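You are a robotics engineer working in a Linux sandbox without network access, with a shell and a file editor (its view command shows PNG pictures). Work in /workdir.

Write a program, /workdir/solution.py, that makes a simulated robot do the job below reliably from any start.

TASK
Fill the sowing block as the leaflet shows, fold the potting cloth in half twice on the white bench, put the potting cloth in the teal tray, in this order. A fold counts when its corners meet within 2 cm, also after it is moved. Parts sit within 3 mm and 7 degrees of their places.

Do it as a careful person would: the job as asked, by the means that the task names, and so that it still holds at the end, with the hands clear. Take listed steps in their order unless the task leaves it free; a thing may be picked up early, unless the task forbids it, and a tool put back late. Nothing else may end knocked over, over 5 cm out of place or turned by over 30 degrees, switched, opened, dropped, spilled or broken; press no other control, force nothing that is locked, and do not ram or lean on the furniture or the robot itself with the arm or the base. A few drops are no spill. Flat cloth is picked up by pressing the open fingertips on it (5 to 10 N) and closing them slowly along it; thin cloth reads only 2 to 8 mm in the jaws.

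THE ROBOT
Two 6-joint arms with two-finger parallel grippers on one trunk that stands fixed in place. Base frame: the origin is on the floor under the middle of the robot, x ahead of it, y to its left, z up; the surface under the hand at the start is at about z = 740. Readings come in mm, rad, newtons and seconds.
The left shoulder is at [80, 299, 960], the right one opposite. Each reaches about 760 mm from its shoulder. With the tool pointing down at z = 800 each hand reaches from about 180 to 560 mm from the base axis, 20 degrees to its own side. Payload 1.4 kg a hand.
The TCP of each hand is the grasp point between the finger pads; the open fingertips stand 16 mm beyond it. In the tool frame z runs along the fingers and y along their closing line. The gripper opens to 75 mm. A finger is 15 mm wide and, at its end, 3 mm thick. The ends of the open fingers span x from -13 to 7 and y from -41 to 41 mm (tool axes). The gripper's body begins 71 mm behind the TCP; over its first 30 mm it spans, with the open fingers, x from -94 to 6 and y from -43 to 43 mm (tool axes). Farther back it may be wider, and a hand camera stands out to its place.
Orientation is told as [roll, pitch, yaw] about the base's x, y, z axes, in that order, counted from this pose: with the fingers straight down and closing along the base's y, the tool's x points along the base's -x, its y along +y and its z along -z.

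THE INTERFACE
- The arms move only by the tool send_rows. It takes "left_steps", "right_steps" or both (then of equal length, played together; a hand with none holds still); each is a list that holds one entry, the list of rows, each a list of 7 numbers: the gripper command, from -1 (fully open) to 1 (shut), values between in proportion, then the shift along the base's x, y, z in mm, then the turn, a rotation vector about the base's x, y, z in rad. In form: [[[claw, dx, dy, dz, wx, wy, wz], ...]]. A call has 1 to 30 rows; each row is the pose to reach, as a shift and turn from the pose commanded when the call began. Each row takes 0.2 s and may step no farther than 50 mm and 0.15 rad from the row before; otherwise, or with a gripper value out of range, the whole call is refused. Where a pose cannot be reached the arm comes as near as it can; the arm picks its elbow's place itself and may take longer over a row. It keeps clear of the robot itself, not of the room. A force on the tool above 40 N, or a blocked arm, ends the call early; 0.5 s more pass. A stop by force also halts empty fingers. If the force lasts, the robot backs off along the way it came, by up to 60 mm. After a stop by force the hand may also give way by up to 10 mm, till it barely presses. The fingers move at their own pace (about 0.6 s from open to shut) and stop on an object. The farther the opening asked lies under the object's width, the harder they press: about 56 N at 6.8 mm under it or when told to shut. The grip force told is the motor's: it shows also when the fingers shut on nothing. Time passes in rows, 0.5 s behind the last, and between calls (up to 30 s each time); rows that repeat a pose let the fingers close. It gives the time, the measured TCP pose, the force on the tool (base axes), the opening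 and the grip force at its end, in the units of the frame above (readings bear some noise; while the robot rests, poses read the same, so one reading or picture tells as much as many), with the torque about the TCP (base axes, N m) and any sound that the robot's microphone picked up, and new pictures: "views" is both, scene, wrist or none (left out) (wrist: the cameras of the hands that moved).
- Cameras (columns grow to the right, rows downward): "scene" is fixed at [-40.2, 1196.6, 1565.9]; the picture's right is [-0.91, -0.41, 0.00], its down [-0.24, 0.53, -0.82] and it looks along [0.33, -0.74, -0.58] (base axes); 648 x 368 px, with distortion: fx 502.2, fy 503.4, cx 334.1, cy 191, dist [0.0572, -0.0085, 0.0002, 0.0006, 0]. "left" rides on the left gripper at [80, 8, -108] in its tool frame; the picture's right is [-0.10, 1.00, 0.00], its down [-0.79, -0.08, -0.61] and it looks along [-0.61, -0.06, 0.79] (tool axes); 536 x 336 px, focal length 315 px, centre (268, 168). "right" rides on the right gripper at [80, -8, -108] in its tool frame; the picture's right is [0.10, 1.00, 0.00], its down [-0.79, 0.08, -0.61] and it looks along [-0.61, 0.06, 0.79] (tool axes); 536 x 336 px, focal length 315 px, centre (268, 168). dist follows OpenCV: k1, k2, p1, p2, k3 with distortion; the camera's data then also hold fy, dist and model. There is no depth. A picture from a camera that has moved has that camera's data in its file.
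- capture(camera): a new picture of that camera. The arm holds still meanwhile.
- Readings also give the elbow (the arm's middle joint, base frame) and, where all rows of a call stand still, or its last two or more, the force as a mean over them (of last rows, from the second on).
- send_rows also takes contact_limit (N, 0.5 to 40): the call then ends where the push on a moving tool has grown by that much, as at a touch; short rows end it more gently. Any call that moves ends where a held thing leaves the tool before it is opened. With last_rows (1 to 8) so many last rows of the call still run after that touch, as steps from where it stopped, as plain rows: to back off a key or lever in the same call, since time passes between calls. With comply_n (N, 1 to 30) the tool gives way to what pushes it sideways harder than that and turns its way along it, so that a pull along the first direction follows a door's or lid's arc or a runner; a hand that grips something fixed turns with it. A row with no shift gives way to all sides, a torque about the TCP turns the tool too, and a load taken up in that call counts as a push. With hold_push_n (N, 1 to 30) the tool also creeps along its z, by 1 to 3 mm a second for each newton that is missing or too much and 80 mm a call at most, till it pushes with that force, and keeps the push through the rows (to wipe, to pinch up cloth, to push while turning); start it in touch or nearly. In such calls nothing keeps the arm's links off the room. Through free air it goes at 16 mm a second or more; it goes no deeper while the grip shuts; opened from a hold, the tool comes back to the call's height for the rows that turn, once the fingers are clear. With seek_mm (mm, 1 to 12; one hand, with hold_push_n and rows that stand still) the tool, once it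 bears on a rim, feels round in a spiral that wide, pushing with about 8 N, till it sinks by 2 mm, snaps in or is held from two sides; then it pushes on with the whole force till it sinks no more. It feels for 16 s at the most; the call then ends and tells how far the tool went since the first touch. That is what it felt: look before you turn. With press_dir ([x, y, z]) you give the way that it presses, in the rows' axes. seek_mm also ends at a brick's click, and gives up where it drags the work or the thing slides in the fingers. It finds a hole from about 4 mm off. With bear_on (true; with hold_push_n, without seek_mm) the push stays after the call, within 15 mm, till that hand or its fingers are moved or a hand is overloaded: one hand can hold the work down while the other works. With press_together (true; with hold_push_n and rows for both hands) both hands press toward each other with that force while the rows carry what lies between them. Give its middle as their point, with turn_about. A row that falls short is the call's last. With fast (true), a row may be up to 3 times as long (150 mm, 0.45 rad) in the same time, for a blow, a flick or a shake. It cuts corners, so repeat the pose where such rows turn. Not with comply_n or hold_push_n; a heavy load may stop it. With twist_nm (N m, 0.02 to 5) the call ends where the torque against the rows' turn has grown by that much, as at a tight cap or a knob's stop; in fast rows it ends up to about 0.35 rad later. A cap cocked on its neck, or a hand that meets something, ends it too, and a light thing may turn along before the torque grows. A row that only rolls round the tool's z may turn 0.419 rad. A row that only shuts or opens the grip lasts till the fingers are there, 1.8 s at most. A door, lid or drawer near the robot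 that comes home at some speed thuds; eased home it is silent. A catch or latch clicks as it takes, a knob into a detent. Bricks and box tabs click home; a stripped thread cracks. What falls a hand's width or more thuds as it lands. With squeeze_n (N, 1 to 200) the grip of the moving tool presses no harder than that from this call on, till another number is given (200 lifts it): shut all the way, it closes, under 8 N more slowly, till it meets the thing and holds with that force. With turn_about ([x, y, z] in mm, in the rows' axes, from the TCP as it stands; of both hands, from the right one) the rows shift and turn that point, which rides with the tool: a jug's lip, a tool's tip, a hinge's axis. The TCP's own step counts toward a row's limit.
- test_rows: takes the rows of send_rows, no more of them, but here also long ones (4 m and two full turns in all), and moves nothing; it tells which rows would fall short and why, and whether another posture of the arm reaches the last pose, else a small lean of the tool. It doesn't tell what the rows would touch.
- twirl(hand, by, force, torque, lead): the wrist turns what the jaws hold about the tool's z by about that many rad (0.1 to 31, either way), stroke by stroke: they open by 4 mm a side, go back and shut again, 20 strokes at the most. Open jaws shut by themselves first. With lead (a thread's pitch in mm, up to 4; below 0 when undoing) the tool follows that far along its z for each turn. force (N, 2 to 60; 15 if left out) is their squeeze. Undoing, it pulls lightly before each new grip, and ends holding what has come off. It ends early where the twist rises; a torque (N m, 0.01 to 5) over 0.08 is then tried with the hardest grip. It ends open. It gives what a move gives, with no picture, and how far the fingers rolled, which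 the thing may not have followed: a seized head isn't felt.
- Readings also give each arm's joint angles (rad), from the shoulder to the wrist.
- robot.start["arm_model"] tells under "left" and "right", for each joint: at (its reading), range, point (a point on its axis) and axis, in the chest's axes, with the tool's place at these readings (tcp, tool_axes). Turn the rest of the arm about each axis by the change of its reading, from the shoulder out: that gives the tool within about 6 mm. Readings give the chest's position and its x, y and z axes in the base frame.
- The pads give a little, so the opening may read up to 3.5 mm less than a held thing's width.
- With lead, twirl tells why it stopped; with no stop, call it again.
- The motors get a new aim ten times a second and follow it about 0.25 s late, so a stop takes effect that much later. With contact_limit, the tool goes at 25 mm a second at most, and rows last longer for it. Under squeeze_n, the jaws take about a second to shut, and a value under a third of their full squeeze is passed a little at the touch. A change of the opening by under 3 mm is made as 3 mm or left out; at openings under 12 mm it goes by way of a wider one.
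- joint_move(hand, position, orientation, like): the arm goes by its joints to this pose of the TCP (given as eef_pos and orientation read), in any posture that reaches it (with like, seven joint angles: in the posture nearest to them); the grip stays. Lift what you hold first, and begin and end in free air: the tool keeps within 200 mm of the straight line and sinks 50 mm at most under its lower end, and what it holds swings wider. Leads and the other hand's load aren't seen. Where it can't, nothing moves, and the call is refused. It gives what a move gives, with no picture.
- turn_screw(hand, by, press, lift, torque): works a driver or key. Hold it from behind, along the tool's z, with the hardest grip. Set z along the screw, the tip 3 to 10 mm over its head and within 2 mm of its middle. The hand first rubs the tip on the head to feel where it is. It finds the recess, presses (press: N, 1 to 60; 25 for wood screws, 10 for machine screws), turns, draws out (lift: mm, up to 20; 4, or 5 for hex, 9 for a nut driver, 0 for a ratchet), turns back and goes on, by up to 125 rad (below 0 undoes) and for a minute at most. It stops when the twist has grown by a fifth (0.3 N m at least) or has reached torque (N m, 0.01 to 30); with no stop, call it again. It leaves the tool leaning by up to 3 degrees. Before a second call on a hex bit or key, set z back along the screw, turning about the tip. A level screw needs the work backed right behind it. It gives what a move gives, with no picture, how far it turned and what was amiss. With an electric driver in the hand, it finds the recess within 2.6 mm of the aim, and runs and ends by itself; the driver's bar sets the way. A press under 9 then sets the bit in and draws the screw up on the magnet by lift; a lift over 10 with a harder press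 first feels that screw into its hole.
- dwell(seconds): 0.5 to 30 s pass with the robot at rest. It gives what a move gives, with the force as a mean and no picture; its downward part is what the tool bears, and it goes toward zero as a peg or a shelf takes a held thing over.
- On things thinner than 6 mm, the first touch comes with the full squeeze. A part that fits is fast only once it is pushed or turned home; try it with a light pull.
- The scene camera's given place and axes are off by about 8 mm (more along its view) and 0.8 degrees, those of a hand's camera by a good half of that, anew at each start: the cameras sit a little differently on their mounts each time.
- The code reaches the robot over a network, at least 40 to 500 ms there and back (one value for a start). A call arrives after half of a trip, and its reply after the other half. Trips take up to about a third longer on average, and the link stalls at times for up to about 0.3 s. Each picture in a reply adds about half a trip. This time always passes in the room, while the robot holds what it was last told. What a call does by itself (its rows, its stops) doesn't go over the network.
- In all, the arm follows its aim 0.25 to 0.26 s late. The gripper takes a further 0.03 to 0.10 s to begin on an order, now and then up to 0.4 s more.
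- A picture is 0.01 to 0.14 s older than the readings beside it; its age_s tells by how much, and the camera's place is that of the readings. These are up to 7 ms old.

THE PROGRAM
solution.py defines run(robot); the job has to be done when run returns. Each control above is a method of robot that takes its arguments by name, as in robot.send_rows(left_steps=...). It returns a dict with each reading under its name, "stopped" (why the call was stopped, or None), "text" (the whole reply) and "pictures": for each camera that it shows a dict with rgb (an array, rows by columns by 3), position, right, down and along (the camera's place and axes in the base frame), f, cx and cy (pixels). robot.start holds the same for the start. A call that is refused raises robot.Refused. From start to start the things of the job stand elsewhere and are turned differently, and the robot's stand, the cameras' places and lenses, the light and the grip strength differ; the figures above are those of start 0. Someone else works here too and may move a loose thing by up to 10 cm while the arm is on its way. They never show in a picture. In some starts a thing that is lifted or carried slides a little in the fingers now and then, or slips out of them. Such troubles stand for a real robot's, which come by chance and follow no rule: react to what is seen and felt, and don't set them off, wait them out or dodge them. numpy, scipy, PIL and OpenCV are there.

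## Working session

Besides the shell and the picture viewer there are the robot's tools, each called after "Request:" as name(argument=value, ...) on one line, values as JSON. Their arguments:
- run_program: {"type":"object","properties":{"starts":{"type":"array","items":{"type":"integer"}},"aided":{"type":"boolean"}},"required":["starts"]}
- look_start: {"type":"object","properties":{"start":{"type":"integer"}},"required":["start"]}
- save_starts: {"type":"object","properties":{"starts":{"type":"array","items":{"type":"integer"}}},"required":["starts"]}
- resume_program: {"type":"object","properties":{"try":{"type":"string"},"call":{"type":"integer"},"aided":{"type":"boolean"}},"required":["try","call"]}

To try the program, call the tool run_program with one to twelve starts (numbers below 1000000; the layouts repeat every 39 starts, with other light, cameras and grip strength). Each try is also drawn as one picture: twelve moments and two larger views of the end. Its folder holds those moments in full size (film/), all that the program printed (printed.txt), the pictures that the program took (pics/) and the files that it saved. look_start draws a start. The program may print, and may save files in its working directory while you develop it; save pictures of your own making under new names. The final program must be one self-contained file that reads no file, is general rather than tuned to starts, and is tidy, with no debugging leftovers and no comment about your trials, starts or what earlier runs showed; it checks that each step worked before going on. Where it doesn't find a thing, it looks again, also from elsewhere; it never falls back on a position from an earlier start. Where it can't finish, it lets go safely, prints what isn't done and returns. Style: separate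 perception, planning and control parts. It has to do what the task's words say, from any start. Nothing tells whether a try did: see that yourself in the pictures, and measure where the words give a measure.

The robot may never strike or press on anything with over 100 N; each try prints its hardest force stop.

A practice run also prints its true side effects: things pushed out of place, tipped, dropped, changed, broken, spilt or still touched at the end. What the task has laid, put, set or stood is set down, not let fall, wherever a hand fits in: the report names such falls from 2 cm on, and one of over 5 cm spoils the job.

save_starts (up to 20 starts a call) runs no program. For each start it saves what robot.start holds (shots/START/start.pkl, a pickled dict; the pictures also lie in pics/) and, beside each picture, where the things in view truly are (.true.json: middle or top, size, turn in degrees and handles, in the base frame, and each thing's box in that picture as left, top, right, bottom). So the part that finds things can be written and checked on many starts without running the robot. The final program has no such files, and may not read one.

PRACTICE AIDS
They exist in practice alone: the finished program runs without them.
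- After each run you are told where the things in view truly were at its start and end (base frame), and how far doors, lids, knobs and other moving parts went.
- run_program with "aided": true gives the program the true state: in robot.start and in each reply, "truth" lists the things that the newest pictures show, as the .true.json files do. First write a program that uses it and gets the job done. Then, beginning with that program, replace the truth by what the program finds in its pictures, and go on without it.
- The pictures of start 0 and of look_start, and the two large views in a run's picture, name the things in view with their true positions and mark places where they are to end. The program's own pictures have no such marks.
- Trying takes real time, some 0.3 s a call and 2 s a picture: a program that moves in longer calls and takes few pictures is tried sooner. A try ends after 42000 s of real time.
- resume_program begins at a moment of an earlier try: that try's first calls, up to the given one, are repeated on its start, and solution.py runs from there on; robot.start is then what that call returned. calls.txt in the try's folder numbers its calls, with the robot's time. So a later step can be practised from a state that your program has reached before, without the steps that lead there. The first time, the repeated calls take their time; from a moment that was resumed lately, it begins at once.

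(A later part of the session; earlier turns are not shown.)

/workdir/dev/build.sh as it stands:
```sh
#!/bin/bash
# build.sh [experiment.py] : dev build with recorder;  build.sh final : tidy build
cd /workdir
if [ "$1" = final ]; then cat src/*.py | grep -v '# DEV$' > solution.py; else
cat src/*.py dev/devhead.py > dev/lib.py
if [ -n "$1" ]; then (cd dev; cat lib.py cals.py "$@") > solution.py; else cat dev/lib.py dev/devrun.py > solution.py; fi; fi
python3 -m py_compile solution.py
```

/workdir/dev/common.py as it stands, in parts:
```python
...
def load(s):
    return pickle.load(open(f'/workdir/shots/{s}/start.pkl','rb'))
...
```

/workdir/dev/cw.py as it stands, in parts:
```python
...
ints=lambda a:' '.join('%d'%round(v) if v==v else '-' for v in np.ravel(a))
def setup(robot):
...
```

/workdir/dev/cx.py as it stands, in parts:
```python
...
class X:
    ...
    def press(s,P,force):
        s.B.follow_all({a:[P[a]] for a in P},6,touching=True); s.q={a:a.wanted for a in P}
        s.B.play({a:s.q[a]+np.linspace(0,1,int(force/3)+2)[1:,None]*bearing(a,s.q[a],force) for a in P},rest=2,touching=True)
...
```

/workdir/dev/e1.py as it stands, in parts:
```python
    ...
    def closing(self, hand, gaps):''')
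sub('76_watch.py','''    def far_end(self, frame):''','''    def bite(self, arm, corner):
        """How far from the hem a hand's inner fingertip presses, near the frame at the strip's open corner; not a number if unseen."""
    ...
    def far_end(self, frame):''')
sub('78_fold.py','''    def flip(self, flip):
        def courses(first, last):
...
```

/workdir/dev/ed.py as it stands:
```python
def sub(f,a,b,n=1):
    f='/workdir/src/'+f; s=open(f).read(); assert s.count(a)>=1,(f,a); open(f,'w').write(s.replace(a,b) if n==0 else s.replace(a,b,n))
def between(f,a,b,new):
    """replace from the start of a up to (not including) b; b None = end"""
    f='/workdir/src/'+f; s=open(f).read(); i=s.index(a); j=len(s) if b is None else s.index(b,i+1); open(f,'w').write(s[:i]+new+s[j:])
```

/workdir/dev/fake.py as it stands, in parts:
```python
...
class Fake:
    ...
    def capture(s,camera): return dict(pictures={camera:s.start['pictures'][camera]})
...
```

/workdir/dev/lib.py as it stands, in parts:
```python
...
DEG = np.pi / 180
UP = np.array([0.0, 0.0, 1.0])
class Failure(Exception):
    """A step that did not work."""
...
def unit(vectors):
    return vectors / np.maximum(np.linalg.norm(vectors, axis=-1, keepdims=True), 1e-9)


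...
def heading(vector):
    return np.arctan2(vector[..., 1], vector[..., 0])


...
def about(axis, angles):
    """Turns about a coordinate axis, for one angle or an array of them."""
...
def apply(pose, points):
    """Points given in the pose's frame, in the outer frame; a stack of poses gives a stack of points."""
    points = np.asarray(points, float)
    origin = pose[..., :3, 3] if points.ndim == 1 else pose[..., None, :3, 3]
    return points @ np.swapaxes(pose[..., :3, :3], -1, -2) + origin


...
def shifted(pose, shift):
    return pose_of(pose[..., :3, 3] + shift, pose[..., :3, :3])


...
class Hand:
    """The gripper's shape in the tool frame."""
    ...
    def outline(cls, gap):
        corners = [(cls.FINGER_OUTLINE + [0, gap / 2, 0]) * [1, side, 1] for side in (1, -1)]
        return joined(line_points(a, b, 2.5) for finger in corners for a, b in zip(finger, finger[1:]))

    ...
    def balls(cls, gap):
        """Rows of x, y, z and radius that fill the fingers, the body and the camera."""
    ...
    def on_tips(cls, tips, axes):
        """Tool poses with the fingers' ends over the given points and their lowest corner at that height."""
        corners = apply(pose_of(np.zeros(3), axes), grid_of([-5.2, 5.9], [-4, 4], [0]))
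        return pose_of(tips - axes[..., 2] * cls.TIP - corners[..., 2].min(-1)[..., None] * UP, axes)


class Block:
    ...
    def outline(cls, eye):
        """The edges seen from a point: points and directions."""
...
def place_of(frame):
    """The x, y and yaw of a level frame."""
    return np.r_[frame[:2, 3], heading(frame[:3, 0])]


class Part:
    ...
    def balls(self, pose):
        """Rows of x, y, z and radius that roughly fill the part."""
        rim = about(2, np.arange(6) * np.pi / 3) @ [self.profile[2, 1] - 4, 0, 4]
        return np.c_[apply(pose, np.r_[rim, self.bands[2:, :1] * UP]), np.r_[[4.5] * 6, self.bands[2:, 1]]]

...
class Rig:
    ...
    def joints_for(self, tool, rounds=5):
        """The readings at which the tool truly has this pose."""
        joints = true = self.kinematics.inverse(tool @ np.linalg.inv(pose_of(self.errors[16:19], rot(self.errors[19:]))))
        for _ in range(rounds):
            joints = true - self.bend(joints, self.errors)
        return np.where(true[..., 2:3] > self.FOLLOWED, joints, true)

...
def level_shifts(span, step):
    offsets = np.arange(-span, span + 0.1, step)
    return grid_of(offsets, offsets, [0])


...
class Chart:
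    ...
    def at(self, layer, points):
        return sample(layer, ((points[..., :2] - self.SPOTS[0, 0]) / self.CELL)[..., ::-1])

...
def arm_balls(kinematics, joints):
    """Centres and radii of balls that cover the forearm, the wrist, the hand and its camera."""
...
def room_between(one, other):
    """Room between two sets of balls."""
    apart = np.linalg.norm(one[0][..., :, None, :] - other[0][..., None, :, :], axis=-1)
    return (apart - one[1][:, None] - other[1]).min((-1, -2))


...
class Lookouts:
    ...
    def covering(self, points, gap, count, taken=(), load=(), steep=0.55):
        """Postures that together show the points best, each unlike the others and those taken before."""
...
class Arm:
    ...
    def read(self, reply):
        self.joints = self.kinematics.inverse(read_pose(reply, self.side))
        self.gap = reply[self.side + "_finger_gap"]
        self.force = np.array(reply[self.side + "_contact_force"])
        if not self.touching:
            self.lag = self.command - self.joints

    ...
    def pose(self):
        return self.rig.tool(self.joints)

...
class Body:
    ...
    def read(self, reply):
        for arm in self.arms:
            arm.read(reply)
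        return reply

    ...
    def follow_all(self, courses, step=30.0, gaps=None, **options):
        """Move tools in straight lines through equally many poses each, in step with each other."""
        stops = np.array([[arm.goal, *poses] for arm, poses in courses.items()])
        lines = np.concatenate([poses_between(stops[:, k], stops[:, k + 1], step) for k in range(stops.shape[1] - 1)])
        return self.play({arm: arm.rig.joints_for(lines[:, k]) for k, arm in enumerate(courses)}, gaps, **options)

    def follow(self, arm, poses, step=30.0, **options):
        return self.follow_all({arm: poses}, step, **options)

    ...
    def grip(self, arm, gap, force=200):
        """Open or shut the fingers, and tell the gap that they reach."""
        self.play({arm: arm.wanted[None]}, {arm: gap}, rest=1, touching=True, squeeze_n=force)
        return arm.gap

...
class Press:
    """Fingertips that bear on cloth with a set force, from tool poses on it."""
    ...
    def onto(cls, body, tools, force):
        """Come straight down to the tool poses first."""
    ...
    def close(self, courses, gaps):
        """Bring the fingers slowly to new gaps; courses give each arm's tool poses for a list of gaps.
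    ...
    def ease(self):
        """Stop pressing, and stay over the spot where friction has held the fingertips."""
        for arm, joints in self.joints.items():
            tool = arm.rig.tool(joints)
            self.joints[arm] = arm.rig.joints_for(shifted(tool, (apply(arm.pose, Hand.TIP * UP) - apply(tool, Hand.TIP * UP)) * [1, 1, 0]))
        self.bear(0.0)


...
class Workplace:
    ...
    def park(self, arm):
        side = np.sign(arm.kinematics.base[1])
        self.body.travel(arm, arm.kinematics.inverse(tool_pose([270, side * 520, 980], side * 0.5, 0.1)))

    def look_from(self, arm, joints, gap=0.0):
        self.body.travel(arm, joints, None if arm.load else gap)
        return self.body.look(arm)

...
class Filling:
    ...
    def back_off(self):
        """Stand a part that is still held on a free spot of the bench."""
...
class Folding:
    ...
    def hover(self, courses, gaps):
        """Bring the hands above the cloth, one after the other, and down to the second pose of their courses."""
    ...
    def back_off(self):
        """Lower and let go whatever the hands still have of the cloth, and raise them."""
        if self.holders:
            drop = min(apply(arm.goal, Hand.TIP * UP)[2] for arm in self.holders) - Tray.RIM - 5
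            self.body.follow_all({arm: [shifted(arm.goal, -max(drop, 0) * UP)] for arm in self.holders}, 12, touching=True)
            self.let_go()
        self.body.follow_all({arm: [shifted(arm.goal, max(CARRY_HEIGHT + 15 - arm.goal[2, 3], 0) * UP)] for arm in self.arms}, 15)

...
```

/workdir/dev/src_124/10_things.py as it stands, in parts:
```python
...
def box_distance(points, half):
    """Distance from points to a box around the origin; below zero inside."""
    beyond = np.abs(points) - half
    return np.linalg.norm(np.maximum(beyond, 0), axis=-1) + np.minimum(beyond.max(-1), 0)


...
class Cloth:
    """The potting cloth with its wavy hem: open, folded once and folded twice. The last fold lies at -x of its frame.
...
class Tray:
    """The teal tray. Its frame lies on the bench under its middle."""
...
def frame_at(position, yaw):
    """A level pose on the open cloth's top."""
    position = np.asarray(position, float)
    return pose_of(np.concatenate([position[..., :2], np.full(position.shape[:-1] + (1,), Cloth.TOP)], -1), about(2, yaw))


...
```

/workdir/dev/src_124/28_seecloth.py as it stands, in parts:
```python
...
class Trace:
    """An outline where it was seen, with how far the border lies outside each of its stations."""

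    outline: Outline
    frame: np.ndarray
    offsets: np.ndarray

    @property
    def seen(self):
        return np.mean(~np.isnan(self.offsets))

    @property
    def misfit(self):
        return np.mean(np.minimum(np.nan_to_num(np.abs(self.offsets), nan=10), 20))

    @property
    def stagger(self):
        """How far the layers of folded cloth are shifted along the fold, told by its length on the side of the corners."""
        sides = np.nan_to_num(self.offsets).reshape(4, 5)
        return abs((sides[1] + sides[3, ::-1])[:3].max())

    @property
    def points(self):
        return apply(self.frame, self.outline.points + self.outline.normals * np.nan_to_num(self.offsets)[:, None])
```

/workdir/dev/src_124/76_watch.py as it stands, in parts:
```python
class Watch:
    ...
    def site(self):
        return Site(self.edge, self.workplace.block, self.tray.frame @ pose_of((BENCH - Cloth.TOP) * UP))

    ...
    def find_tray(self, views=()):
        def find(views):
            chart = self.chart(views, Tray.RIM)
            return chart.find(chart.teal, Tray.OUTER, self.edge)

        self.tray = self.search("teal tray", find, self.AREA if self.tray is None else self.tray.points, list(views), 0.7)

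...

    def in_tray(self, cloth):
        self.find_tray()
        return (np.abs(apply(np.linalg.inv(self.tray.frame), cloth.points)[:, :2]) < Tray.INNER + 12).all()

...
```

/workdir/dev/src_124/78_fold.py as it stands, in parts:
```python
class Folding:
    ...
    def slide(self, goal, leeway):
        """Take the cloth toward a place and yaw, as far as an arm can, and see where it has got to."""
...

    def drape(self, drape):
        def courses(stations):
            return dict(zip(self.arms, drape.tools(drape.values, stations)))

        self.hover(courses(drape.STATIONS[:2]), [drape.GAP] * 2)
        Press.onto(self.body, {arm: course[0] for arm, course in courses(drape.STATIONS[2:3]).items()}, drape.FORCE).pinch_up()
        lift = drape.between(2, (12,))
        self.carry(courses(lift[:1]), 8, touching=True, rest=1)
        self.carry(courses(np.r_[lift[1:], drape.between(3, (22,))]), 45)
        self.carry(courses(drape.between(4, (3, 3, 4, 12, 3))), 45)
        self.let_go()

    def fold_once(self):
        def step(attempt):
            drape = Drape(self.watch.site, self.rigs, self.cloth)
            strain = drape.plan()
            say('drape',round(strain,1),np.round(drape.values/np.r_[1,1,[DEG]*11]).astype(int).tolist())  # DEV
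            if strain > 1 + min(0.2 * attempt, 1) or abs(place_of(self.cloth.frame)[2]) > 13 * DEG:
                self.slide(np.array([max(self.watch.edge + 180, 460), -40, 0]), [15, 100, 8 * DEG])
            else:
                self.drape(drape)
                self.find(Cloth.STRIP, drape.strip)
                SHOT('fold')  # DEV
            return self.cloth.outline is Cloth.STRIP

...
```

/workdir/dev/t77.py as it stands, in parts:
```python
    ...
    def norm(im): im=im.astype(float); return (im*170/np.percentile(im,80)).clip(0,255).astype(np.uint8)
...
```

View /workdir/view/b.png

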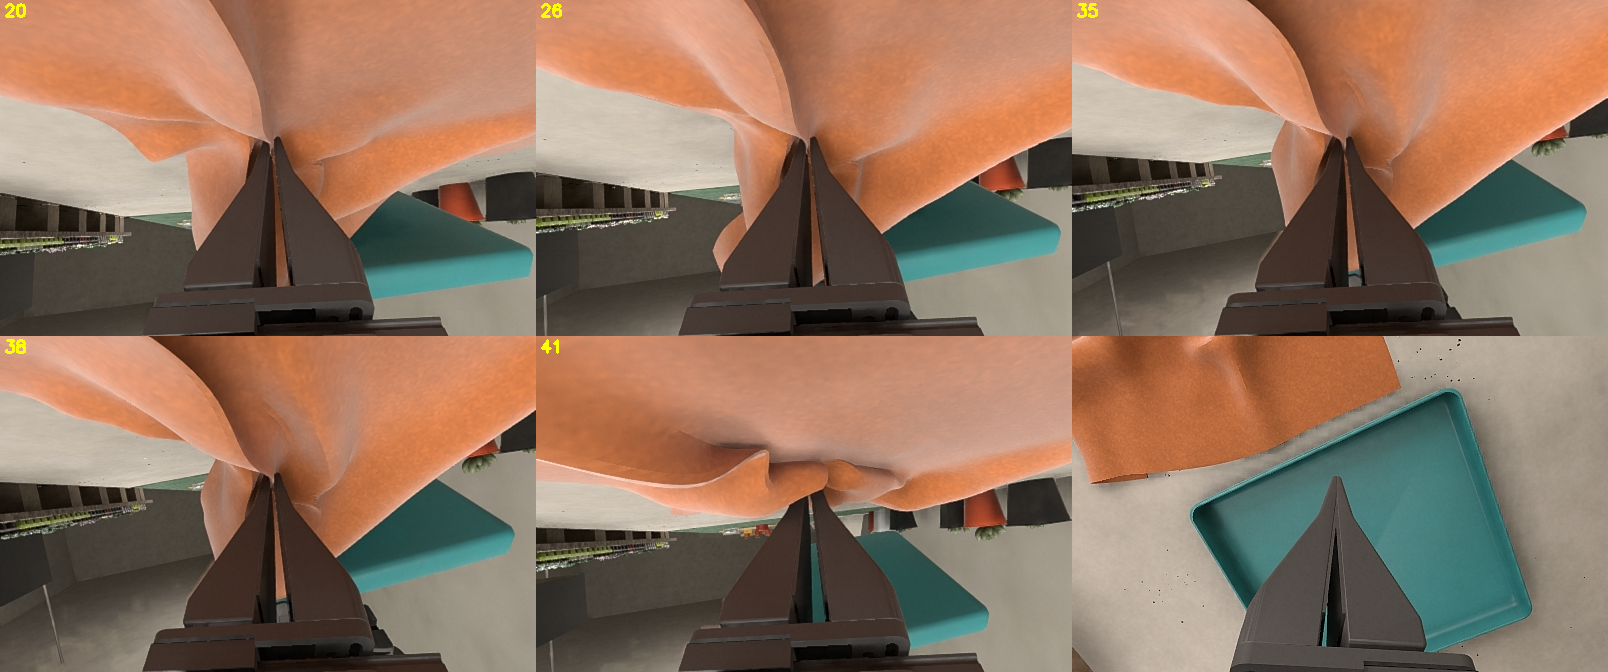

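```bash
cd /workdir/dev && cat > z1.py <<'E'
def run(robot):
    F=setup(robot); T=F.robot.T; F.workplace.places={}; L,R=F.arms; B=F.body
    def tell(t): F.robot.capture(camera='right'); F.robot.capture(camera='left'); print(t,ints(T['teal tray']['centre']),T['teal tray']['yaw'],'|',ints(np.array(T['potting cloth']['own_corners'])[0:3]),T['potting cloth']['top_z'],'|',ints(L.force),'|',ints(R.force),R.gap,ints(R.pose[:3,3]),'|',ints(L.pose[:3,3]))
    hold=Hand.on_tips(np.array([407,-325,748.]),about(2,89*DEG)@about(1,np.pi-35*DEG))
    pin=Hand.on_tips(np.array([408,-236,741.]),about(2,-70*DEG)@about(1,np.pi-.75))
    F.watch.unmoved=lambda *a:True
    b=Hand.balls(20)[:-1]
    room=lambda l,r:(round(room_between(*(arm_balls(a.kinematics,a.rig.joints_for(t)) for a,t in((L,l),(R,r))))),round(room_between(*((apply(t,b[:,:3]),b[:,3]) for t in(l,r)))))
    way=shifted(hold,np.outer([15,50,90],UP))
    print([room(pin,r) for r in [hold,*way]],L.rig.joints_for(pin),R.rig.joints_for(way[-1]))
    if min(room(pin,r)[1] for r in [hold,*way])<8: return
    F.hover({L:shifted(pin,np.outer([110,45],UP)),R:shifted(hold,np.outer([110,45],UP))},[12,24])
    B.follow(R,[hold],10,rest=1); B.grip(R,0); press=Press.onto(B,{L:pin},25); tell('grip')
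    for k in range(1,9):
        B.follow(R,[shifted(hold,np.array([0,0,10])*k)],3,rest=1,touching=True); tell(k)
        if k>3 and abs(R.force[2])<4: break
    B.follow(R,[shifted(hold,np.array([0,-25,40])),shifted(hold,np.array([0,-25,0]))],10,rest=1,touching=True)
    press.ease(); B.grip(R,24); F.back_off(); tell('off')
    F.workplace.park(L); F.workplace.look_from(R,F.workplace.lookouts[R].covering(np.array([[420,-200,745.]])+level_shifts(100,50),0.0,2)[0])
E
./build.sh resdata.py cw.py z1.py && echo ok
```

```text
ok
```

Request:
resume_program(try="084_start69", call=427, aided=true)

```text
start 69: the program ran to its end; ended at 819 s after 45 calls; force stops 1, the hardest at 61 N; side effects: none; picture: runs/127_start69/film.png
truly, at the start (base frame, mm): sowing block middle [552.0, 238.0, 754.0], turned -86.0 degrees; red seed tube middle [283.0, 139.0, 769.0], turned -175.0 degrees; yellow seed tube middle [307.0, 356.0, 769.0], turned -33.0 degrees; blue seed tube middle [349.0, 302.0, 769.0], turned -23.0 degrees; green seed tube middle [221.0, 277.0, 769.0], turned -140.0 degrees; purple seed tube middle [436.0, 447.0, 769.0], turned 103.0 degrees; soil tamper middle [375.0, 125.0, 775.0], turned -121.0 degrees; dust blower middle [440.0, 375.0, 782.0], turned -112.0 degrees; leaf brush middle [372.0, 508.0, 781.0], turned -68.0 degrees; dropper bottle middle [287.0, 218.0, 780.0], turned -93.0 degrees; seedling dibber middle [404.0, 199.0, 784.0], turned 92.0 degrees; potting cloth middle [474.0, -86.0, 741.0], its own corners [[271.0, 48.0, 742.0], [330.0, -271.0, 741.0], [667.0, -215.0, 741.0], [609.0, 104.0, 741.0]], 100% lying open; white bench top [548.0, -50.0, 740.0], turned -90.0 degrees; teal tray top [526.0, -365.0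, 744.0], turned -91.0 degrees
truly, at the end (base frame, mm): sowing block middle [552.0, 238.0, 754.0], turned -86.0 degrees; red seed tube middle [576.0, 342.0, 779.0], turned -64.0 degrees; yellow seed tube middle [579.0, 291.0, 779.0], turned -26.0 degrees; blue seed tube middle [582.0, 240.0, 779.0], turned -30.0 degrees; green seed tube middle [585.0, 188.0, 779.0], turned -73.0 degrees; purple seed tube middle [589.0, 137.0, 779.0], turned 64.0 degrees; soil tamper middle [516.0, 337.0, 785.0], turned -17.0 degrees; leaf brush middle [523.0, 237.0, 791.0], turned 180.0 degrees; dropper bottle middle [526.0, 185.0, 790.0], turned -157.0 degrees; seedling dibber middle [528.0, 134.0, 794.0], turned 89.0 degrees; potting cloth middle [471.0, -125.0, 741.0], its own corners [[258.0, -9.0, 742.0], [350.0, -320.0, 741.0], [670.0, -240.0, 741.0], [591.0, 74.0, 741.0]], 100% lying open; white bench top [548.0, -50.0, 740.0], turned -90.0 degrees; teal tray top [526.0, -396.0, 745.0], turned -92.0 degrees; teal tray middle [526.0, -396.0, 753.0], turned -92.0 degrees
[(32, 22), (32, 25), (41, 36), (50, 52)] [-0.98  1.15  0.82  0.38  0.17  0.16] [-0.26  0.46  1.55  1.27 -0.58 -1.89]
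grip 529 -365 753 -91.0 | 270 41 742 339 -275 741 668 -215 741 750.0 | 0 -1 24 | 0 -1 1 2.5 407 -334 765 | 397 -223 745
1 527 -366 753 -91.0 | 270 41 742 339 -275 741 668 -215 741 750.0 | -1 -1 24 | 1 0 -3 2.5 406 -335 767 | 397 -223 745
2 525 -366 756 -91.0 | 270 42 742 339 -274 741 663 -221 741 754.0 | 0 0 25 | 2 2 -5 2.5 403 -336 771 | 397 -224 745
3 522 -363 759 -91.0 | 270 42 742 338 -275 745 662 -222 741 757.0 | 0 0 24 | 2 2 -9 2.5 401 -333 777 | 396 -224 745
4 520 -364 761 -91.0 | 270 39 742 338 -276 742 659 -226 741 758.0 | 0 0 23 | 2 3 -11 2.5 399 -334 781 | 395 -225 745
5 518 -365 772 -90.0 | 268 33 742 341 -277 741 659 -231 741 764.0 | -2 0 24 | 1 2 -12 2.5 397 -335 789 | 393 -225 744
6 514 -367 780 -90.0 | 267 28 742 340 -279 741 652 -240 742 774.0 | -2 1 23 | 0 1 -12 2.5 394 -337 799 | 392 -226 745
7 510 -368 784 -90.0 | 266 24 742 333 -290 741 652 -244 741 771.0 | -4 6 2 | -3 1 -1 2.5 390 -337 802 | 397 -235 760
off 526 -396 753 -92.0 | 258 -9 742 350 -320 741 670 -240 741 752.0 | 0 -1 0 | 0 0 0 23.5 410 -358 868 | 439 -307 868
```

```bash
cd /workdir/dev && cat > z1.py <<'E'
def run(robot):
    F=setup(robot); T=F.robot.T; F.workplace.places={}; L,R=F.arms; B=F.body
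    def tell(t): F.robot.capture(camera='right'); F.robot.capture(camera='left'); print(t,ints(T['teal tray']['centre']),T['teal tray']['yaw'],'|',ints(np.array(T['potting cloth']['own_corners'])[0:3]),T['potting cloth']['top_z'],'|',ints(L.force),'|',ints(R.force),L.gap,ints(R.pose[:3,3]),'|',ints(L.pose[:3,3]))
    hold=Hand.on_tips(np.array([407,-325,748.]),about(2,89*DEG)@about(1,np.pi-35*DEG))
    axes=about(2,-78*DEG)@about(1,np.pi-.7)
    course=lambda gaps:shifted(Hand.on_tips(np.array([398,-234,741.]),axes),np.outer(np.asarray(gaps)/-2,axes[:,1]))
    pin,shut=course([46,0])
    F.watch.unmoved=lambda *a:True
    b=Hand.balls(20)[:-1]
    room=lambda l,r:(round(room_between(*(arm_balls(a.kinematics,a.rig.joints_for(t)) for a,t in((L,l),(R,r))))),round(room_between(*((apply(t,b[:,:3]),b[:,3]) for t in(l,r)))))
    way=shifted(hold,np.outer([15,50,90],UP))
    print([room(shut,r) for r in [hold,*way]],L.rig.joints_for(pin),R.rig.joints_for(way[-1]))
    if min(room(shut,r)[1] for r in [hold,*way])<8: return
    F.hover({L:shifted(pin,np.outer([110,45],UP)),R:shifted(hold,np.outer([110,45],UP))},[46,24])
    B.follow(R,[hold],10,rest=1); B.grip(R,0); press=Press.onto(B,{L:pin},12); press.close({L:course},{L:18.}); press.ease(); B.grip(L,0,7); B.grip(L,0); tell('grip'); at=L.goal
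    for k in range(2,10):
        B.follow_all({R:[shifted(hold,np.array([0,0,12])*k)],L:[shifted(at,np.array([0,0,-4])*k)]},3,rest=1,touching=True); tell(k)
        if k>4 and abs(R.force[2])<4: break
    B.follow_all({R:[shifted(hold,np.array([0,-25,40])),shifted(hold,np.array([0,-25,0]))],L:[at,at]},10,rest=1,touching=True); B.grip(R,24); tell('down')
    press=Press(B,{L:shut},8); press.close({L:course},{L:56.}); tell('spread')
    press.ease();  F.back_off(); tell('off')
    F.workplace.park(L); F.workplace.look_from(R,F.workplace.lookouts[R].covering(np.array([[420,-200,745.]])+level_shifts(100,50),0.0,2)[0])
E
./build.sh resdata.py cw.py z1.py && echo ok
```

```text
ok
```

Request:
resume_program(try="084_start69", call=427, aided=true)

```text
start 69: the program ran to its end; ended at 840 s after 58 calls; force stops 0; side effects: none; picture: runs/128_start69/film.png
truly, at the start (base frame, mm): sowing block middle [552.0, 238.0, 754.0], turned -86.0 degrees; red seed tube middle [283.0, 139.0, 769.0], turned -175.0 degrees; yellow seed tube middle [307.0, 356.0, 769.0], turned -33.0 degrees; blue seed tube middle [349.0, 302.0, 769.0], turned -23.0 degrees; green seed tube middle [221.0, 277.0, 769.0], turned -140.0 degrees; purple seed tube middle [436.0, 447.0, 769.0], turned 103.0 degrees; soil tamper middle [375.0, 125.0, 775.0], turned -121.0 degrees; dust blower middle [440.0, 375.0, 782.0], turned -112.0 degrees; leaf brush middle [372.0, 508.0, 781.0], turned -68.0 degrees; dropper bottle middle [287.0, 218.0, 780.0], turned -93.0 degrees; seedling dibber middle [404.0, 199.0, 784.0], turned 92.0 degrees; potting cloth middle [474.0, -86.0, 741.0], its own corners [[271.0, 48.0, 742.0], [330.0, -271.0, 741.0], [667.0, -215.0, 741.0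], [609.0, 104.0, 741.0]], 100% lying open; white bench top [548.0, -50.0, 740.0], turned -90.0 degrees; teal tray top [526.0, -365.0, 744.0], turned -91.0 degrees
truly, at the end (base frame, mm): sowing block middle [552.0, 238.0, 754.0], turned -86.0 degrees; yellow seed tube middle [579.0, 291.0, 779.0], turned -26.0 degrees; blue seed tube middle [582.0, 240.0, 779.0], turned -30.0 degrees; green seed tube middle [585.0, 188.0, 779.0], turned -73.0 degrees; purple seed tube middle [589.0, 137.0, 779.0], turned 64.0 degrees; leaf brush middle [523.0, 237.0, 791.0], turned 180.0 degrees; dropper bottle middle [526.0, 185.0, 790.0], turned -157.0 degrees; potting cloth middle [460.0, -134.0, 742.0], its own corners [[251.0, -27.0, 742.0], [325.0, -257.0, 741.0], [644.0, -265.0, 741.0], [584.0, 53.0, 741.0]], 91% lying open; white bench top [548.0, -50.0, 740.0], turned -90.0 degrees; teal tray top [520.0, -379.0, 745.0], turned -91.0 degrees; teal tray middle [520.0, -379.0, 754.0], turned -91.0 degrees
[(33, 21), (33, 25), (42, 39), (53, 53)] [-1.01  1.13  0.82  0.46  0.23  0.25] [-0.26  0.46  1.55  1.27 -0.58 -1.89]
grip 525 -365 752 -91.0 | 267 37 741 364 -268 741 662 -221 741 762.0 | -1 1 0 | 0 0 2 2.0 403 -334 764 | 385 -228 761
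2 524 -373 762 -91.0 | 265 27 741 369 -276 741 664 -221 741 770.0 | -1 3 2 | -1 0 -5 2.0 403 -339 777 | 387 -235 766
3 523 -376 771 -91.0 | 263 20 741 373 -281 744 661 -226 741 779.0 | -1 3 5 | 0 0 -6 2.0 402 -341 787 | 390 -239 769
4 525 -382 780 -91.0 | 260 10 741 378 -288 746 662 -229 741 784.0 | 0 1 5 | 1 -1 -7 2.0 404 -347 794 | 392 -245 773
5 527 -387 790 -91.0 | 258 -1 741 381 -294 751 662 -234 741 790.0 | -1 2 6 | 2 -1 -10 2.0 406 -351 803 | 394 -250 777
6 524 -386 806 -91.0 | 255 -10 742 387 -295 748 652 -249 741 797.0 | 0 0 5 | 0 -2 -7 2.0 402 -350 819 | 395 -250 773
7 526 -389 813 -91.0 | 255 -16 742 387 -299 753 652 -252 741 803.0 | -1 2 7 | 2 -2 -9 2.0 405 -352 826 | 397 -254 776
8 527 -392 825 -91.0 | 253 -26 742 389 -303 759 650 -258 741 810.0 | -2 3 8 | 2 -2 -10 2.0 406 -355 836 | 399 -259 781
9 529 -392 839 -91.0 | 252 -35 742 388 -307 764 648 -264 741 815.0 | -2 3 9 | 1 -2 -10 2.0 408 -355 847 | 401 -263 785
down 520 -379 754 -91.0 | 252 -33 742 360 -273 742 644 -265 741 767.0 | 2 -2 0 | 0 1 2 2.0 408 -356 769 | 384 -234 763
spread 520 -379 754 -91.0 | 251 -29 742 329 -267 746 644 -265 741 764.0 | 3 1 7 | -2 0 2 55.6 408 -357 768 | 380 -227 758
off 520 -379 754 -91.0 | 251 -27 742 325 -257 741 644 -265 741 763.0 | 0 0 -1 | -1 2 0 55.8 408 -359 863 | 381 -227 863
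```

```bash
cd /workdir/dev; echo "" > devrun.py; ./build.sh; python3 - <<'E'
from common import *
import pickle
Ls=pickle.load(open('layouts.pkl','rb')); print({k:(v if np.size(v)<8 else '...') for k,v in Ls[30].items()} if isinstance(Ls[30],dict) else Ls[30])
E
cat dry.sh; wc -l fake.py
```

```text
{'edge': 203.0, 'C': '...', 'block': [552.0, 238.0, -86.0], 'tray': [526.0, -365.0, -91.0], 'leaflet': [782.0, 161.0, -90.0]}
#!/bin/bash
cd /workdir/dev; echo "$@" | tr ' ' '\n' | xargs -P 2 -I{} sh -c 'K=drape,flip,haul,slide,pat OMP_NUM_THREADS=1 OPENBLAS_NUM_THREADS=1 python3 fake.py {} > /tmp/fk_{}.txt 2>&1'
python3 - "$@" <<'P'
import re,sys
for i in sys.argv[1:]:
    t=open(f'/tmp/fk_{i}.txt').read()
    for w,k in (('drape','D'),('flip','F')): t=re.sub(w+r' ([\d.]+) \[([^,]*),([^,]*),([^,]*),[^\]]*\]',k+r'\1(\2\3\4)',t)
    t=re.sub(r'haul (\d\d+\.\d|[3-9]\.\d) \[[^\]]*\] \|','',t); t=re.sub(r'flip inf False \||CLOSE [\d ]* (10|9) \|','',t)
    t=re.sub(r'slide (\d) ([\d.]+) \[[^\]]*\] \[[^\]]*\]',r's\1:\2',t)
    print(re.sub(r' +',' ',t.strip().replace(',',''))[-300:])
P
36 fake.py
```

```bash
cd /workdir/dev && python3 - <<'E'
from common import *
import pickle
Ls=pickle.load(open('layouts.pkl','rb')); out=[]
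for k in range(39):
    l=Ls[k]
    if l.get('tray') is None: continue
    C=np.array(l['C'])[:,:2]; yaw=heading(C[2]+C[3]-C[0]-C[1])+.009; P=apply(frame_at(C.mean(0)+[3,-3],yaw),Cloth.OPEN.points)
    P=np.c_[np.concatenate([np.linspace(C[i],C[(i+1)%4],40) for i in range(4)]),np.full(160,741)]
    T=frame_at(l['tray'],l['tray'][2]*DEG); out.append((round(box_distance(apply(np.linalg.inv(T),P),np.r_[Tray.OUTER.half,30]).min()),k))
print(sorted(out))
E
grep -n "class Outline" -A18 ../src/10_things.py; grep -n "def box_distance" -A5 ../src/*.py; grep "search teal\|search potting" ../runs/084_start69/log.txt | head -8 | cut -c1-150; grep -n "drape\|slide\|SHOT" ../runs/084_start69/log.txt | head -8 | cut -c1-150
```

```text
115:class Outline:
116-    """A level rectangle by half its size, with five stations on each side from +x round to -y.
117-
118-    Bulges move the stations outward, and height is how far the border may stand up.
119-    """
120-
121-    def __init__(self, half, bulges=0.0, sides=(0, 1, 2, 3), height=0.0):
122-        self.half, self.height = np.array(half, float), height
123-        self.normals = np.repeat(about(2, np.array(sides) * np.pi / 2)[..., 0], 5, 0)
124-        along = np.cross(UP, self.normals) * np.tile([-0.9, -0.45, 0, 0.45, 0.9], len(sides))[:, None]
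125-        self.points = (self.normals + along) * np.r_[half, 0] + self.normals * np.reshape(bulges, (-1, 1))
126-
127-
128-class Cloth:
129-    """The potting cloth with its wavy hem: open, folded once and folded twice. The last fold lies at -x of its frame.
130-
131-    The line that halves the open cloth runs along the y of the frame MIDDLE.
132-    """
133-
../src/10_things.py:19:def box_distance(points, half):
../src/10_things.py-20-    """Distance from points to a box around the origin; below zero inside."""
../src/10_things.py-21-    beyond = np.abs(points) - half
../src/10_things.py-22-    return np.linalg.norm(np.maximum(beyond, 0), axis=-1) + np.minimum(beyond.max(-1), 0)
../src/10_things.py-23-
../src/10_things.py-24-
[418 728s]   search teal tray (array([ 525.47, -366.62,  -90.51]), np.float64(1.0), np.float64(1.8))
[427 744s]   search potting cloth (array([469.32, -82.64,  10.24]), np.float64(1.0), np.float64(0.8))
[457 818s]   search potting cloth (array([383.35, -67.03,  -4.47]), np.float64(0.95), np.float64(4.5))
[479 866s]   search potting cloth (array([369.48,  -7.02,  19.59]), np.float64(0.75), np.float64(8.3))
[488 881s]   search potting cloth (array([370.89,  -2.41,  21.4 ]), np.float64(0.75), np.float64(9.4))
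[497 898s]   search potting cloth (array([370.57,  -2.18,  21.27]), np.float64(0.75), np.float64(9.3))
[506 915s]   search potting cloth (array([371.59,  -3.45,  21.36]), np.float64(0.7), np.float64(8.8))
216:[427 744s] SHOT start 427 271,48,2 330,-271,1 667,-215,1 609,104,1 top 8 g 0.0 0.0
219:[427 744s] drape 0.3 [310, -52, -6, 13, 12, 13, 12, 0, 0, 14, 0, 20, 20]
225:[458 818s] SHOT fold 457 481,79,1 371,-219,0 444,-228,1 477,88,1 top 19 g 24.6 0.0
229:[458 818s] slide 1 0.1 [ 461. -122.   93.] [359. -14.  93.  54. -57.   0.   2.   8.]
248:    self.slide(goal, leeway)
250:  File "solution.py", line 2490, in slide
251:    self.find(frame=frame_at(slide.values, slide.values[2]))Traceback (most recent call last):
  File "<stdin>", line 7, in <module>
NameError: name 'heading' is not defined
```

```bash
cd /workdir/dev && python3 - <<'E'
from lib import *
import pickle
Ls=pickle.load(open('layouts.pkl','rb')); out=[]
for k in range(39):
    l=Ls[k]
    if l.get('tray') is None: continue
    C=np.array(l['C'])[:,:2]; a=heading(C[2]+C[3]-C[0]-C[1])+.8*DEG; m=C.mean(0)+[0,1]
    F=frame_at(m,a); P=apply(F,Cloth.OPEN.points)
    T=frame_at(l['tray'],l['tray'][2]*DEG); out.append((round(box_distance(apply(np.linalg.inv(T),P),np.r_[Tray.OUTER.half,30]).min()),k))
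print(sorted(out))
E
```

```text
[(-2, 30), (7, 21), (8, 20), (13, 35), (17, 13), (22, 24), (23, 5), (23, 25), (26, 12), (26, 26), (26, 33), (28, 37), (32, 19), (35, 6), (37, 0), (39, 15), (39, 28), (40, 27), (42, 32), (43, 29), (49, 31), (51, 10), (51, 17), (52, 36), (53, 34), (56, 22), (57, 18), (59, 2), (60, 11), (64, 23), (66, 1), (66, 16), (69, 3), (71, 8), (72, 14), (75, 4), (79, 9), (93, 38), (94, 7)]
```

```bash
cd /workdir/dev && cat > u22.py <<'E'
import re,sys,glob,numpy as np
rows=[]
for r in '095 096 100 117 119 120'.split():
  for d in sorted(glob.glob(f'/workdir/runs/{r}_start*')):
    try: log=open(d+'/log.txt').read()
    except: continue
    for m in re.finditer(r'RESULT P (fold|slid|tray) (\d+) at[^|]*\|([^\n]*)\n[^\n]*OFFS P ([^\n]*)',log):
        D=np.array([p.split(',') for p in m.group(3).split()],float); D-=D[1]
        O=np.array([np.nan if x=='-' else float(x) for x in m.group(4).replace('|','').split()]).reshape(4,5)
        rows.append((m.group(1),int(m.group(2)),d[14:].replace('start',''),D,O[0]+O[2,::-1],O[1]+O[3,::-1]))
f=lambda a:' '.join('%3.0f'%v for v in np.ravel(a))
for tag in('fold','tray'):
    R=[r for r in rows if r[0]==tag]; G=[r for r in R if r[1]<=20]
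    print(tag,len(G))
    for p in(0,10,50,90,100): print('   p%3d'%p,f(np.nanpercentile([r[4] for r in G],p,axis=0)),'|',f(np.nanpercentile([r[5] for r in G],p,axis=0)))
    for r in sorted(R,key=lambda r:r[1]):
        if r[1]>20: print(r[1],'%8s'%r[2],f(r[4]),'|',f(r[5]),'| c0',f(r[3][0]),'c3',f(r[3][3]))
E
python3 u22.py
```

```text
fold 48
   p  0 -20 -12  -9  -5  -7 |   0   2  -4  -2 -23
   p 10 -16 -10  -6  -3  -5 |   1   3  -2   0 -13
   p 50  -6  -4  -4  -1  -3 |   3   4   0   2  -1
   p 90  -3   0  -1   1   0 |   5   6   2   5   3
   p100   1   2   1   4   2 |   9   8   6   7   7
21   095_73  -7  -6  -6  -1  -5 |  -1   4   0   4  -8 | c0  -9  14 c3  -1   4
21  096_143  -9  -2   1   4  -6 |  -3   3   1   8  -7 | c0  -9  17 c3   2   5
21  100_182 -15 -12  -8  -4  -8 |  -2   5   3   4 nan | c0   5   0 c3  10 -10
21  117_287   0   1  -1   1   1 |   3   3   0   1   4 | c0 -13   5 c3  -5  -4
21  117_301   4   4   2   3   2 |   4   5   0   0   3 | c0 -12  -4 c3  -1  -8
22  100_145   1   0  -2  -2  -8 |   2   8  -1   4   2 | c0 -17  12 c3  -6  -1
22  117_278  -7   0  -3   0  -3 |   2   3  -1   2  -5 | c0  -9  -3 c3  -1  -5
22  117_283  -3   0  -1   3   1 |   3   4   1   2  -1 | c0  -8  -1 c3   4   0
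24   095_66  -7  -6  -7  -4  -2 |  -3   5   1   3  -4 | c0  -8   6 c3  12  -6
25  096_117 -17 -13  -7  -2   0 |  -4   6   0   0 nan | c0   5 -12 c3  12  -7
27  096_126  -9  -3   1   6   8 |  -3   5   1   3  -5 | c0  22   2 c3  24  -3
28  100_157  -1  -7  -8  -4 -14 | -12   4   1   9  10 | c0 -15  16 c3 -13  -1
28  117_280  -6  -5  -5  -5 -11 |  -2   5   5  13 -11 | c0 -11  23 c3  -6  17
33  117_274  -4  -7  -7  -3  -3 |   1   4   4   9   8 | c0 -21  21 c3  -5  13
35   095_88 -10  -2  -4  -4 -13 | -13   7   7  13  -8 | c0 -15  30 c3  -2  19
144   095_77 -16  -9  -6  -4  -3 |   2   9  13  21 nan | c0 -85 -83 c3  25  10
tray 45
   p  0 -20 -11 -11  -7  -9 |  -3   0  -5  -2 -25
   p 10 -17  -9  -8  -5  -6 |   1   1  -2   0 -20
   p 50 -10  -5  -4  -1  -2 |   4   3   1   3  -4
   p 90  -5  -2  -1   1  -0 |   9   6   4   9   6
   p100  -1   2   1   3   3 |  13  10   7  10   7
21  117_283  -7  -3  -3  -1  -2 |   1   2   4   7  -6 | c0  -6   2 c3   6   2
22   095_66  -9  -7  -6  -2   1 |   0   4   1   3 -16 | c0  -3   8 c3  12  -5
22   095_73 -11  -7  -7  -2  -4 |   3   4  -3  -2 nan | c0  -5  14 c3   2   3
22  120_348  -9  -3  -1   4   0 |   4  12   1   5  -7 | c0 -10  12 c3   5   2
23  096_117  -9   7  -1   1 nan | -12 -10 -11 -14 -24 | c0  -2  -5 c3  -7 -13
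25  096_143  -6  -3  -1   3  -6 |  -6   0  -3   0  -6 | c0  -7  22 c3   2   8
26  117_279  -3  -1  -1   2   0 |   4   8   2   2  -1 | c0 -20   9 c3  -4   0
29  117_280 -10  -6  -4   0  -6 |   7   6   6  11 -18 | c0 -11  26 c3  -2  18
30  117_301   9  10   9   9   6 |   4   3  -1  -1  12 | c0 -24   0 c3 -11  -6
31  117_291  -4   0   0   7   2 |   3  11   1  -1  -1 | c0 -26  13 c3  -3  -4
33   095_88 -14  -7  -5   1  -3 |  -7  18  13  11  10 | c0  -6  30 c3  14  17
33  120_338   1   9  14  15   3 |   2   7  -3  -4  -5 | c0 -30   8 c3  -2  -9
39  100_145  -3   0  -2   5   4 |   6  15   1   0   1 | c0 -32  19 c3 -18   2
43   095_77  -4   1   8  16  -1 |   0  12  14  21   9 | c0  41  -9 c3  32  13
44  117_274  -7  -4  -5   1  -7 |  -2  12   4   9  -1 | c0 -33  27 c3  -4  13
61  117_287   6  10  13  18   3 |   3   3  11   0   4 | c0 -57  14 c3 -12 -18
83  100_157  -7   0   7  17 -11 | -18  -3  14   2  -3 | c0 -72  40 c3 -36   2
```

```bash
cd /workdir/dev && python3 - <<'E'
import re,glob,numpy as np
A=[]
for r in '095 096 100 117 119 120'.split():
  for d in sorted(glob.glob(f'/workdir/runs/{r}_start*')):
    try: log=open(d+'/log.txt').read()
    except: continue
    for m in re.finditer(r'RESULT S (fold) (\d+) at[^|]*\|([^\n]*)\n[^\n]*OFFS S ([^\n]*)',log):
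        O=np.array([np.nan if x=='-' else float(x) for x in m.group(4).replace('|','').split()]).reshape(4,5); O=np.nan_to_num(O)
        A.append((int(m.group(2)),(O[0]+O[2,::-1])[1:4].max(),(O[1]+O[3,::-1])[:3].max()))
A=np.array(A); print(len(A),np.percentile(A,[0,10,50,90,100],axis=0))
E
cat > e.py <<'E'
from ed import *
between('28_seecloth.py','        """How far the layers of folded','\n    @property\n    def points','''        """How far the layers of folded cloth are shifted, told by its length on the side of the corners and by its width."""
        sides = np.nan_to_num(self.offsets).reshape(4, 5)
        return max(abs((sides[1] + sides[3, ::-1])[:3].max()), 1.5 * (sides[0] + sides[2, ::-1])[1:4].max())
''')
sub('76_watch.py','    def in_tray(self','''    def touches_tray(self, cloth):
        return self.site.room(apply(cloth.frame, cloth.outline.points), ("tray",)).min() < 3

    def in_tray(self''')
sub('78_fold.py','    def drape(self, drape):','''    def draw_clear(self):
        """Slide a cloth that touches the tray a little away from it. If the tray comes along, the hem is caught, and is not forced."""
        tray, place = self.watch.tray.frame[:3, 3], place_of(self.cloth.frame)
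        self.slide(place + 35 * unit((place - tray) * [1, 1, 0]), [8, 8, 4 * DEG])
        self.watch.find_tray()
        if self.watch.touches_tray(self.cloth) and np.linalg.norm(self.watch.tray.frame[:3, 3] - tray) > 8:
            raise Failure("the cloth is caught at the tray")

    def drape(self, drape):''')
sub('78_fold.py','''            if strain > 1 + min(0.2 * attempt, 1) or abs''','''            if attempt < 2 and self.watch.touches_tray(self.cloth):
                self.draw_clear()
            elif strain > 1 + min(0.2 * attempt, 1) or abs''')
E
PYTHONPATH=. python3 e.py; cat ../src/74_fill.py
```

```text
68 [[ 5. -3.  4.]
 [ 6.  1.  5.]
 [ 7.  4.  7.]
 [ 9.  5.  9.]
 [24. 12. 15.]]


class Filling:
    """Puts the parts into the block with the left hand."""

    SQUEEZE = 35.0
    AIMS = (0.0, 2.5, -2.5)

    def __init__(self, workplace):
        self.workplace, self.body, self.arm = workplace, workplace.body, workplace.left
        self.part = self.gripped = self.held = self.aside_from = None
        self.misses, self.shunned = 0, []

    def router(self, part, *ignored):
        return Router(self.arm.rig, self.workplace.obstacles(part, *ignored), part, self.shunned)

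    def allows(self, way):
        return self.body.allows(self.arm, way.poses[::-1])

    def plan_take(self, part):
        """The part to take and the way to it: the wanted one, or else a neighbour that stands in the way."""
        places = self.workplace.places
        if part not in places:
            raise Failure(f"the {part.name} was not found")
        self.aside_from = None
        for way in filter(self.allows, self.router(part).takes(places[part])):
            return part, way
        self.aside_from = places[part][:3, 3]
        near = sorted(set(places) - {part}, key=lambda other: np.linalg.norm(places[other][:3, 3] - self.aside_from))[:3]
        for others in (*itertools.combinations(near, 1), *itertools.combinations(near, 2), near):
            if any(filter(self.allows, self.router(part, *others).takes(places[part]))):
                for other in others:
                    for way in filter(self.allows, self.router(other).takes(places[other], self.aside_from)):
                        return other, way
        self.workplace.refuted[part].append(places[part])
        raise Failure(f"the hand cannot get at the {part.name}")

    def look_at(self, points, way):
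        """A picture of the points from the top of a way, or from near it."""
        arm = self.arm
        gap = arm.gap if arm.load else way.gap
        joints = self.workplace.lookouts[arm].near(points, gap, arm.rig.joints_for(way.poses[-1]), arm.load)
        return self.workplace.look_from(arm, joints, gap)

    def descend(self, poses):
        self.body.travel(self.arm, self.arm.rig.joints_for(poses[-1]))
        self.body.follow(self.arm, poses[-2::-1], 14.0, rest=1)

    def withdraw(self, poses):
        """Go up a way from the present height on."""
        above = poses[poses[:, 2, 3] > self.arm.pose[2, 3] + 2]
        if len(above):
            self.body.follow(self.arm, above, 14.0, rest=1)

    def note_hold(self, part, held):
        self.part, self.held = part, held
        self.arm.load = [part.hull(held)] if part else []

    def take(self, part, way):
        body, arm, workplace = self.body, self.arm, self.workplace
        planned = workplace.places[part]
        say('take',part.name,way.poses[0][:3,3],'yaw',round(heading(-way.poses[0][:3,0])/DEG),'slant',round(way.slant/DEG),'room',round(way.room),'gap',way.gap)  # DEV

        def poses_after(view):
            workplace.places[part] = workplace.refit_part(part, view)
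            return shifted(way.poses, apply(workplace.places[part], part.grip * UP) - apply(planned, part.grip * UP))

        self.shunned.append(way.poses[0])
        poses = poses_after(self.look_at(part.hull(planned), way))
        try:
            self.descend(poses[3:])
            poses = poses_after(body.look(arm))
            body.follow(arm, poses[2::-1], 10.0, rest=1)
            body.settle(arm, poses[0], [0, 0, 0], 1.8, 3.0)
            gap = body.grip(arm, 0.0, self.SQUEEZE)
            if abs(gap - jaw_gap(part, part.grip) + 2) > 6:
                body.grip(arm, way.gap)
                workplace.refuted[part].append(planned)
                raise Failure(f"the fingers missed the {part.name}")
            self.gripped = centred(np.linalg.inv(arm.pose) @ workplace.places.pop(part), part.grip)
            say('  gap',gap,'held',self.gripped[:3,3])  # DEV
            self.note_hold(part, self.gripped)
            self.shunned.pop()
        finally:
            self.withdraw(poses)

    def check_hold(self, view):
        """Update how the part lies in the fingers; raises if it has left them. A black foot cannot be told from a hole behind it."""
        part = self.part
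        if view.gap < 8:
            self.note_hold(None, None)
            raise Failure(f"the {part.name} slipped out of the fingers")
        holes = [apply(self.workplace.block, mouth) for mouth in Block.mouths()]
        usable = view.free_of(holes if "black" in part.materials else [])
        self.note_hold(part, fit_held(view, usable, part, self.gripped, self.misses > 1))
        change = twist_between(self.gripped, self.held)
        if np.linalg.norm(change[:3]) > 3.5 or abs(change[4]) > 4 * DEG:
            self.gripped = self.held
        view.load = self.arm.load

    def put(self):
        body, arm, workplace, part = self.body, self.arm, self.workplace, self.part
        self.check_hold(body.look(arm))
        router = self.router(part)
        place, way = next((put for put in router.puts(self.held, self.aside_from) if self.allows(put[1])), (None, None))
        if way is None:
            raise Failure(f"there is no place for the {part.name}")
        in_hole = place is router.seat
        say('put',part.name,in_hole,way.poses[0][:3,3],'yaw',round(heading(-way.poses[0][:3,0])/DEG),'slant',round(way.slant/DEG),'room',round(way.room))  # DEV
        aim = self.AIMS[self.misses % len(self.AIMS)] * unit(way.poses[0, :3, 0] * [1, 1, 0])

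        def poses_after(view):
            self.check_hold(view)
            goal = shifted(seat_of(workplace.refit_block(view), part), aim) if in_hole else place
            poses = placing(way.poses, self.held, goal)
            if arm.kinematics.inverse(poses[:3])[:, 2].min() < 0.2:
                raise Failure(f"the place of the {part.name} is out of reach")
            return poses

        sought = apply(workplace.block, np.r_[Block.HOLES, Block.CORNERS]) if in_hole else part.hull(place)
        self.shunned.append(way.poses[0])
        poses = poses_after(self.look_at(sought, way))
        try:
            self.descend(poses[2:])
            poses = poses_after(body.look(arm))
            self.lower(poses, in_hole)
            body.grip(arm, way.gap)
            self.note_hold(None, None)
            self.misses = 0
            if in_hole:
                workplace.seated.append(part)
            else:
                workplace.places[part] = place
            self.withdraw(poses[:3])
            workplace.refit_part(part, body.look(arm))
            self.shunned.pop()
        finally:
            self.withdraw(poses)

    def lower(self, poses, in_hole):
        """Set the held part down the last stretch of a way; raises if it stays on the hole's rim."""
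        body, arm, foot = self.body, self.arm, self.held[:3, 3]

        def sinks(height, radius=0.0):
            goal = shifted(poses[0], height * UP)
            ring = shifted(goal, about(2, np.arange(9 if radius else 0) * np.pi / 4) @ [radius, 0, 0])
            body.follow(arm, [*ring, goal], 4.0, rest=1, touching=True)
            say('  down',height,radius,apply(arm.pose, foot) - apply(goal, foot),arm.force)  # DEV
            return apply(arm.pose, foot)[2] - apply(goal, foot)[2] < 8.5

        if in_hole:
            body.settle(arm, shifted(poses[2], -2 * UP), foot, 0.8, 4.0)
        entered = not in_hole or any(sinks(6, radius) for radius in (0, 2.5, 5))
        if not (entered and sinks(-3)) and in_hole:
            self.misses += 1
            raise Failure(f"the {self.part.name} does not go into its hole")

    def review(self):
        """Find anew where everything is."""
        views = self.workplace.check_seated()
        self.workplace.look_for_parts(views, fallen=True, held=self.part)

    def back_off(self):
        """Stand a part that is still held on a free spot of the bench."""
        body, arm = self.body, self.arm
        if self.part is None:
            return
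        try:
            self.aside_from = self.workplace.block[:3, 3]
            self.put()
        except Failure:
            if self.part is not None:
                spot = free_spots(self.workplace.obstacles(), arm.rig)[0][:3, 3]
                tool = tool_pose(spot, heading(spot - arm.kinematics.base))
                low = shifted(tool, (BENCH - min(apply(tool, arm.load[0])[:, 2].min(), BENCH - Hand.TIP)) * UP)
                self.descend([low, shifted(low, 115 * UP)])
                body.grip(arm, Hand.OPEN)
                self.note_hold(None, None)
                self.withdraw(shifted(low, [115 * UP]))

    def run(self):
        """Seat the parts in the leaflet's order, and go over them again at the end."""
        workplace, troubles = self.workplace, 0
        workplace.look_for_parts(workplace.survey())
        for _ in range(40):
            wanted = [part for part in PARTS if part not in workplace.seated]
            if not wanted:
                self.review()
                if len(workplace.seated) == len(PARTS):
                    return
                continue
            try:
                misses = self.misses
                if self.part is None:
                    self.take(*self.plan_take(wanted[0]))
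                self.put()
            except Failure as trouble:
                say('TROUBLE',trouble)  # DEV
                troubles += 1
                if troubles > 12:
                    raise
                if self.misses == misses:
                    self.review()
        raise Failure("the block does not get full")
```

```bash
cd /workdir/dev && python3 - <<'E'
import re,glob,numpy as np
for r in '095 096 100 117 119 120'.split():
  for d in sorted(glob.glob(f'/workdir/runs/{r}_start*')):
    try: log=open(d+'/log.txt').read()
    except: continue
    for m in re.finditer(r'RESULT S (fold) (\d+) at[^|]*\|([^\n]*)\n[^\n]*OFFS S ([^\n]*)',log):
        O=np.array([np.nan if x=='-' else float(x) for x in m.group(4).replace('|','').split()]).reshape(4,5); O=np.nan_to_num(O)
        a=(int(m.group(2)),(O[0]+O[2,::-1])[1:4].max(),(O[1]+O[3,::-1])[:3].max())
        if a[1]>6 or a[2]>10 or a[0]>12: print(d[14:],*a,m.group(3))
E
sed -i 's/1.5 \* (sides\[0\]/1.2 * (sides[0]/' ../src/28_seecloth.py; ./build.sh y1.py && echo ok
```

```text
095_start77 24 12.0 15.0  68,180 80,-142 82,-161 82,160
120_start336 6 5.0 11.0  83,168 78,-155 80,-160 80,164
120_start341 6 5.0 11.0  83,169 80,-154 81,-159 80,164
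ok
```

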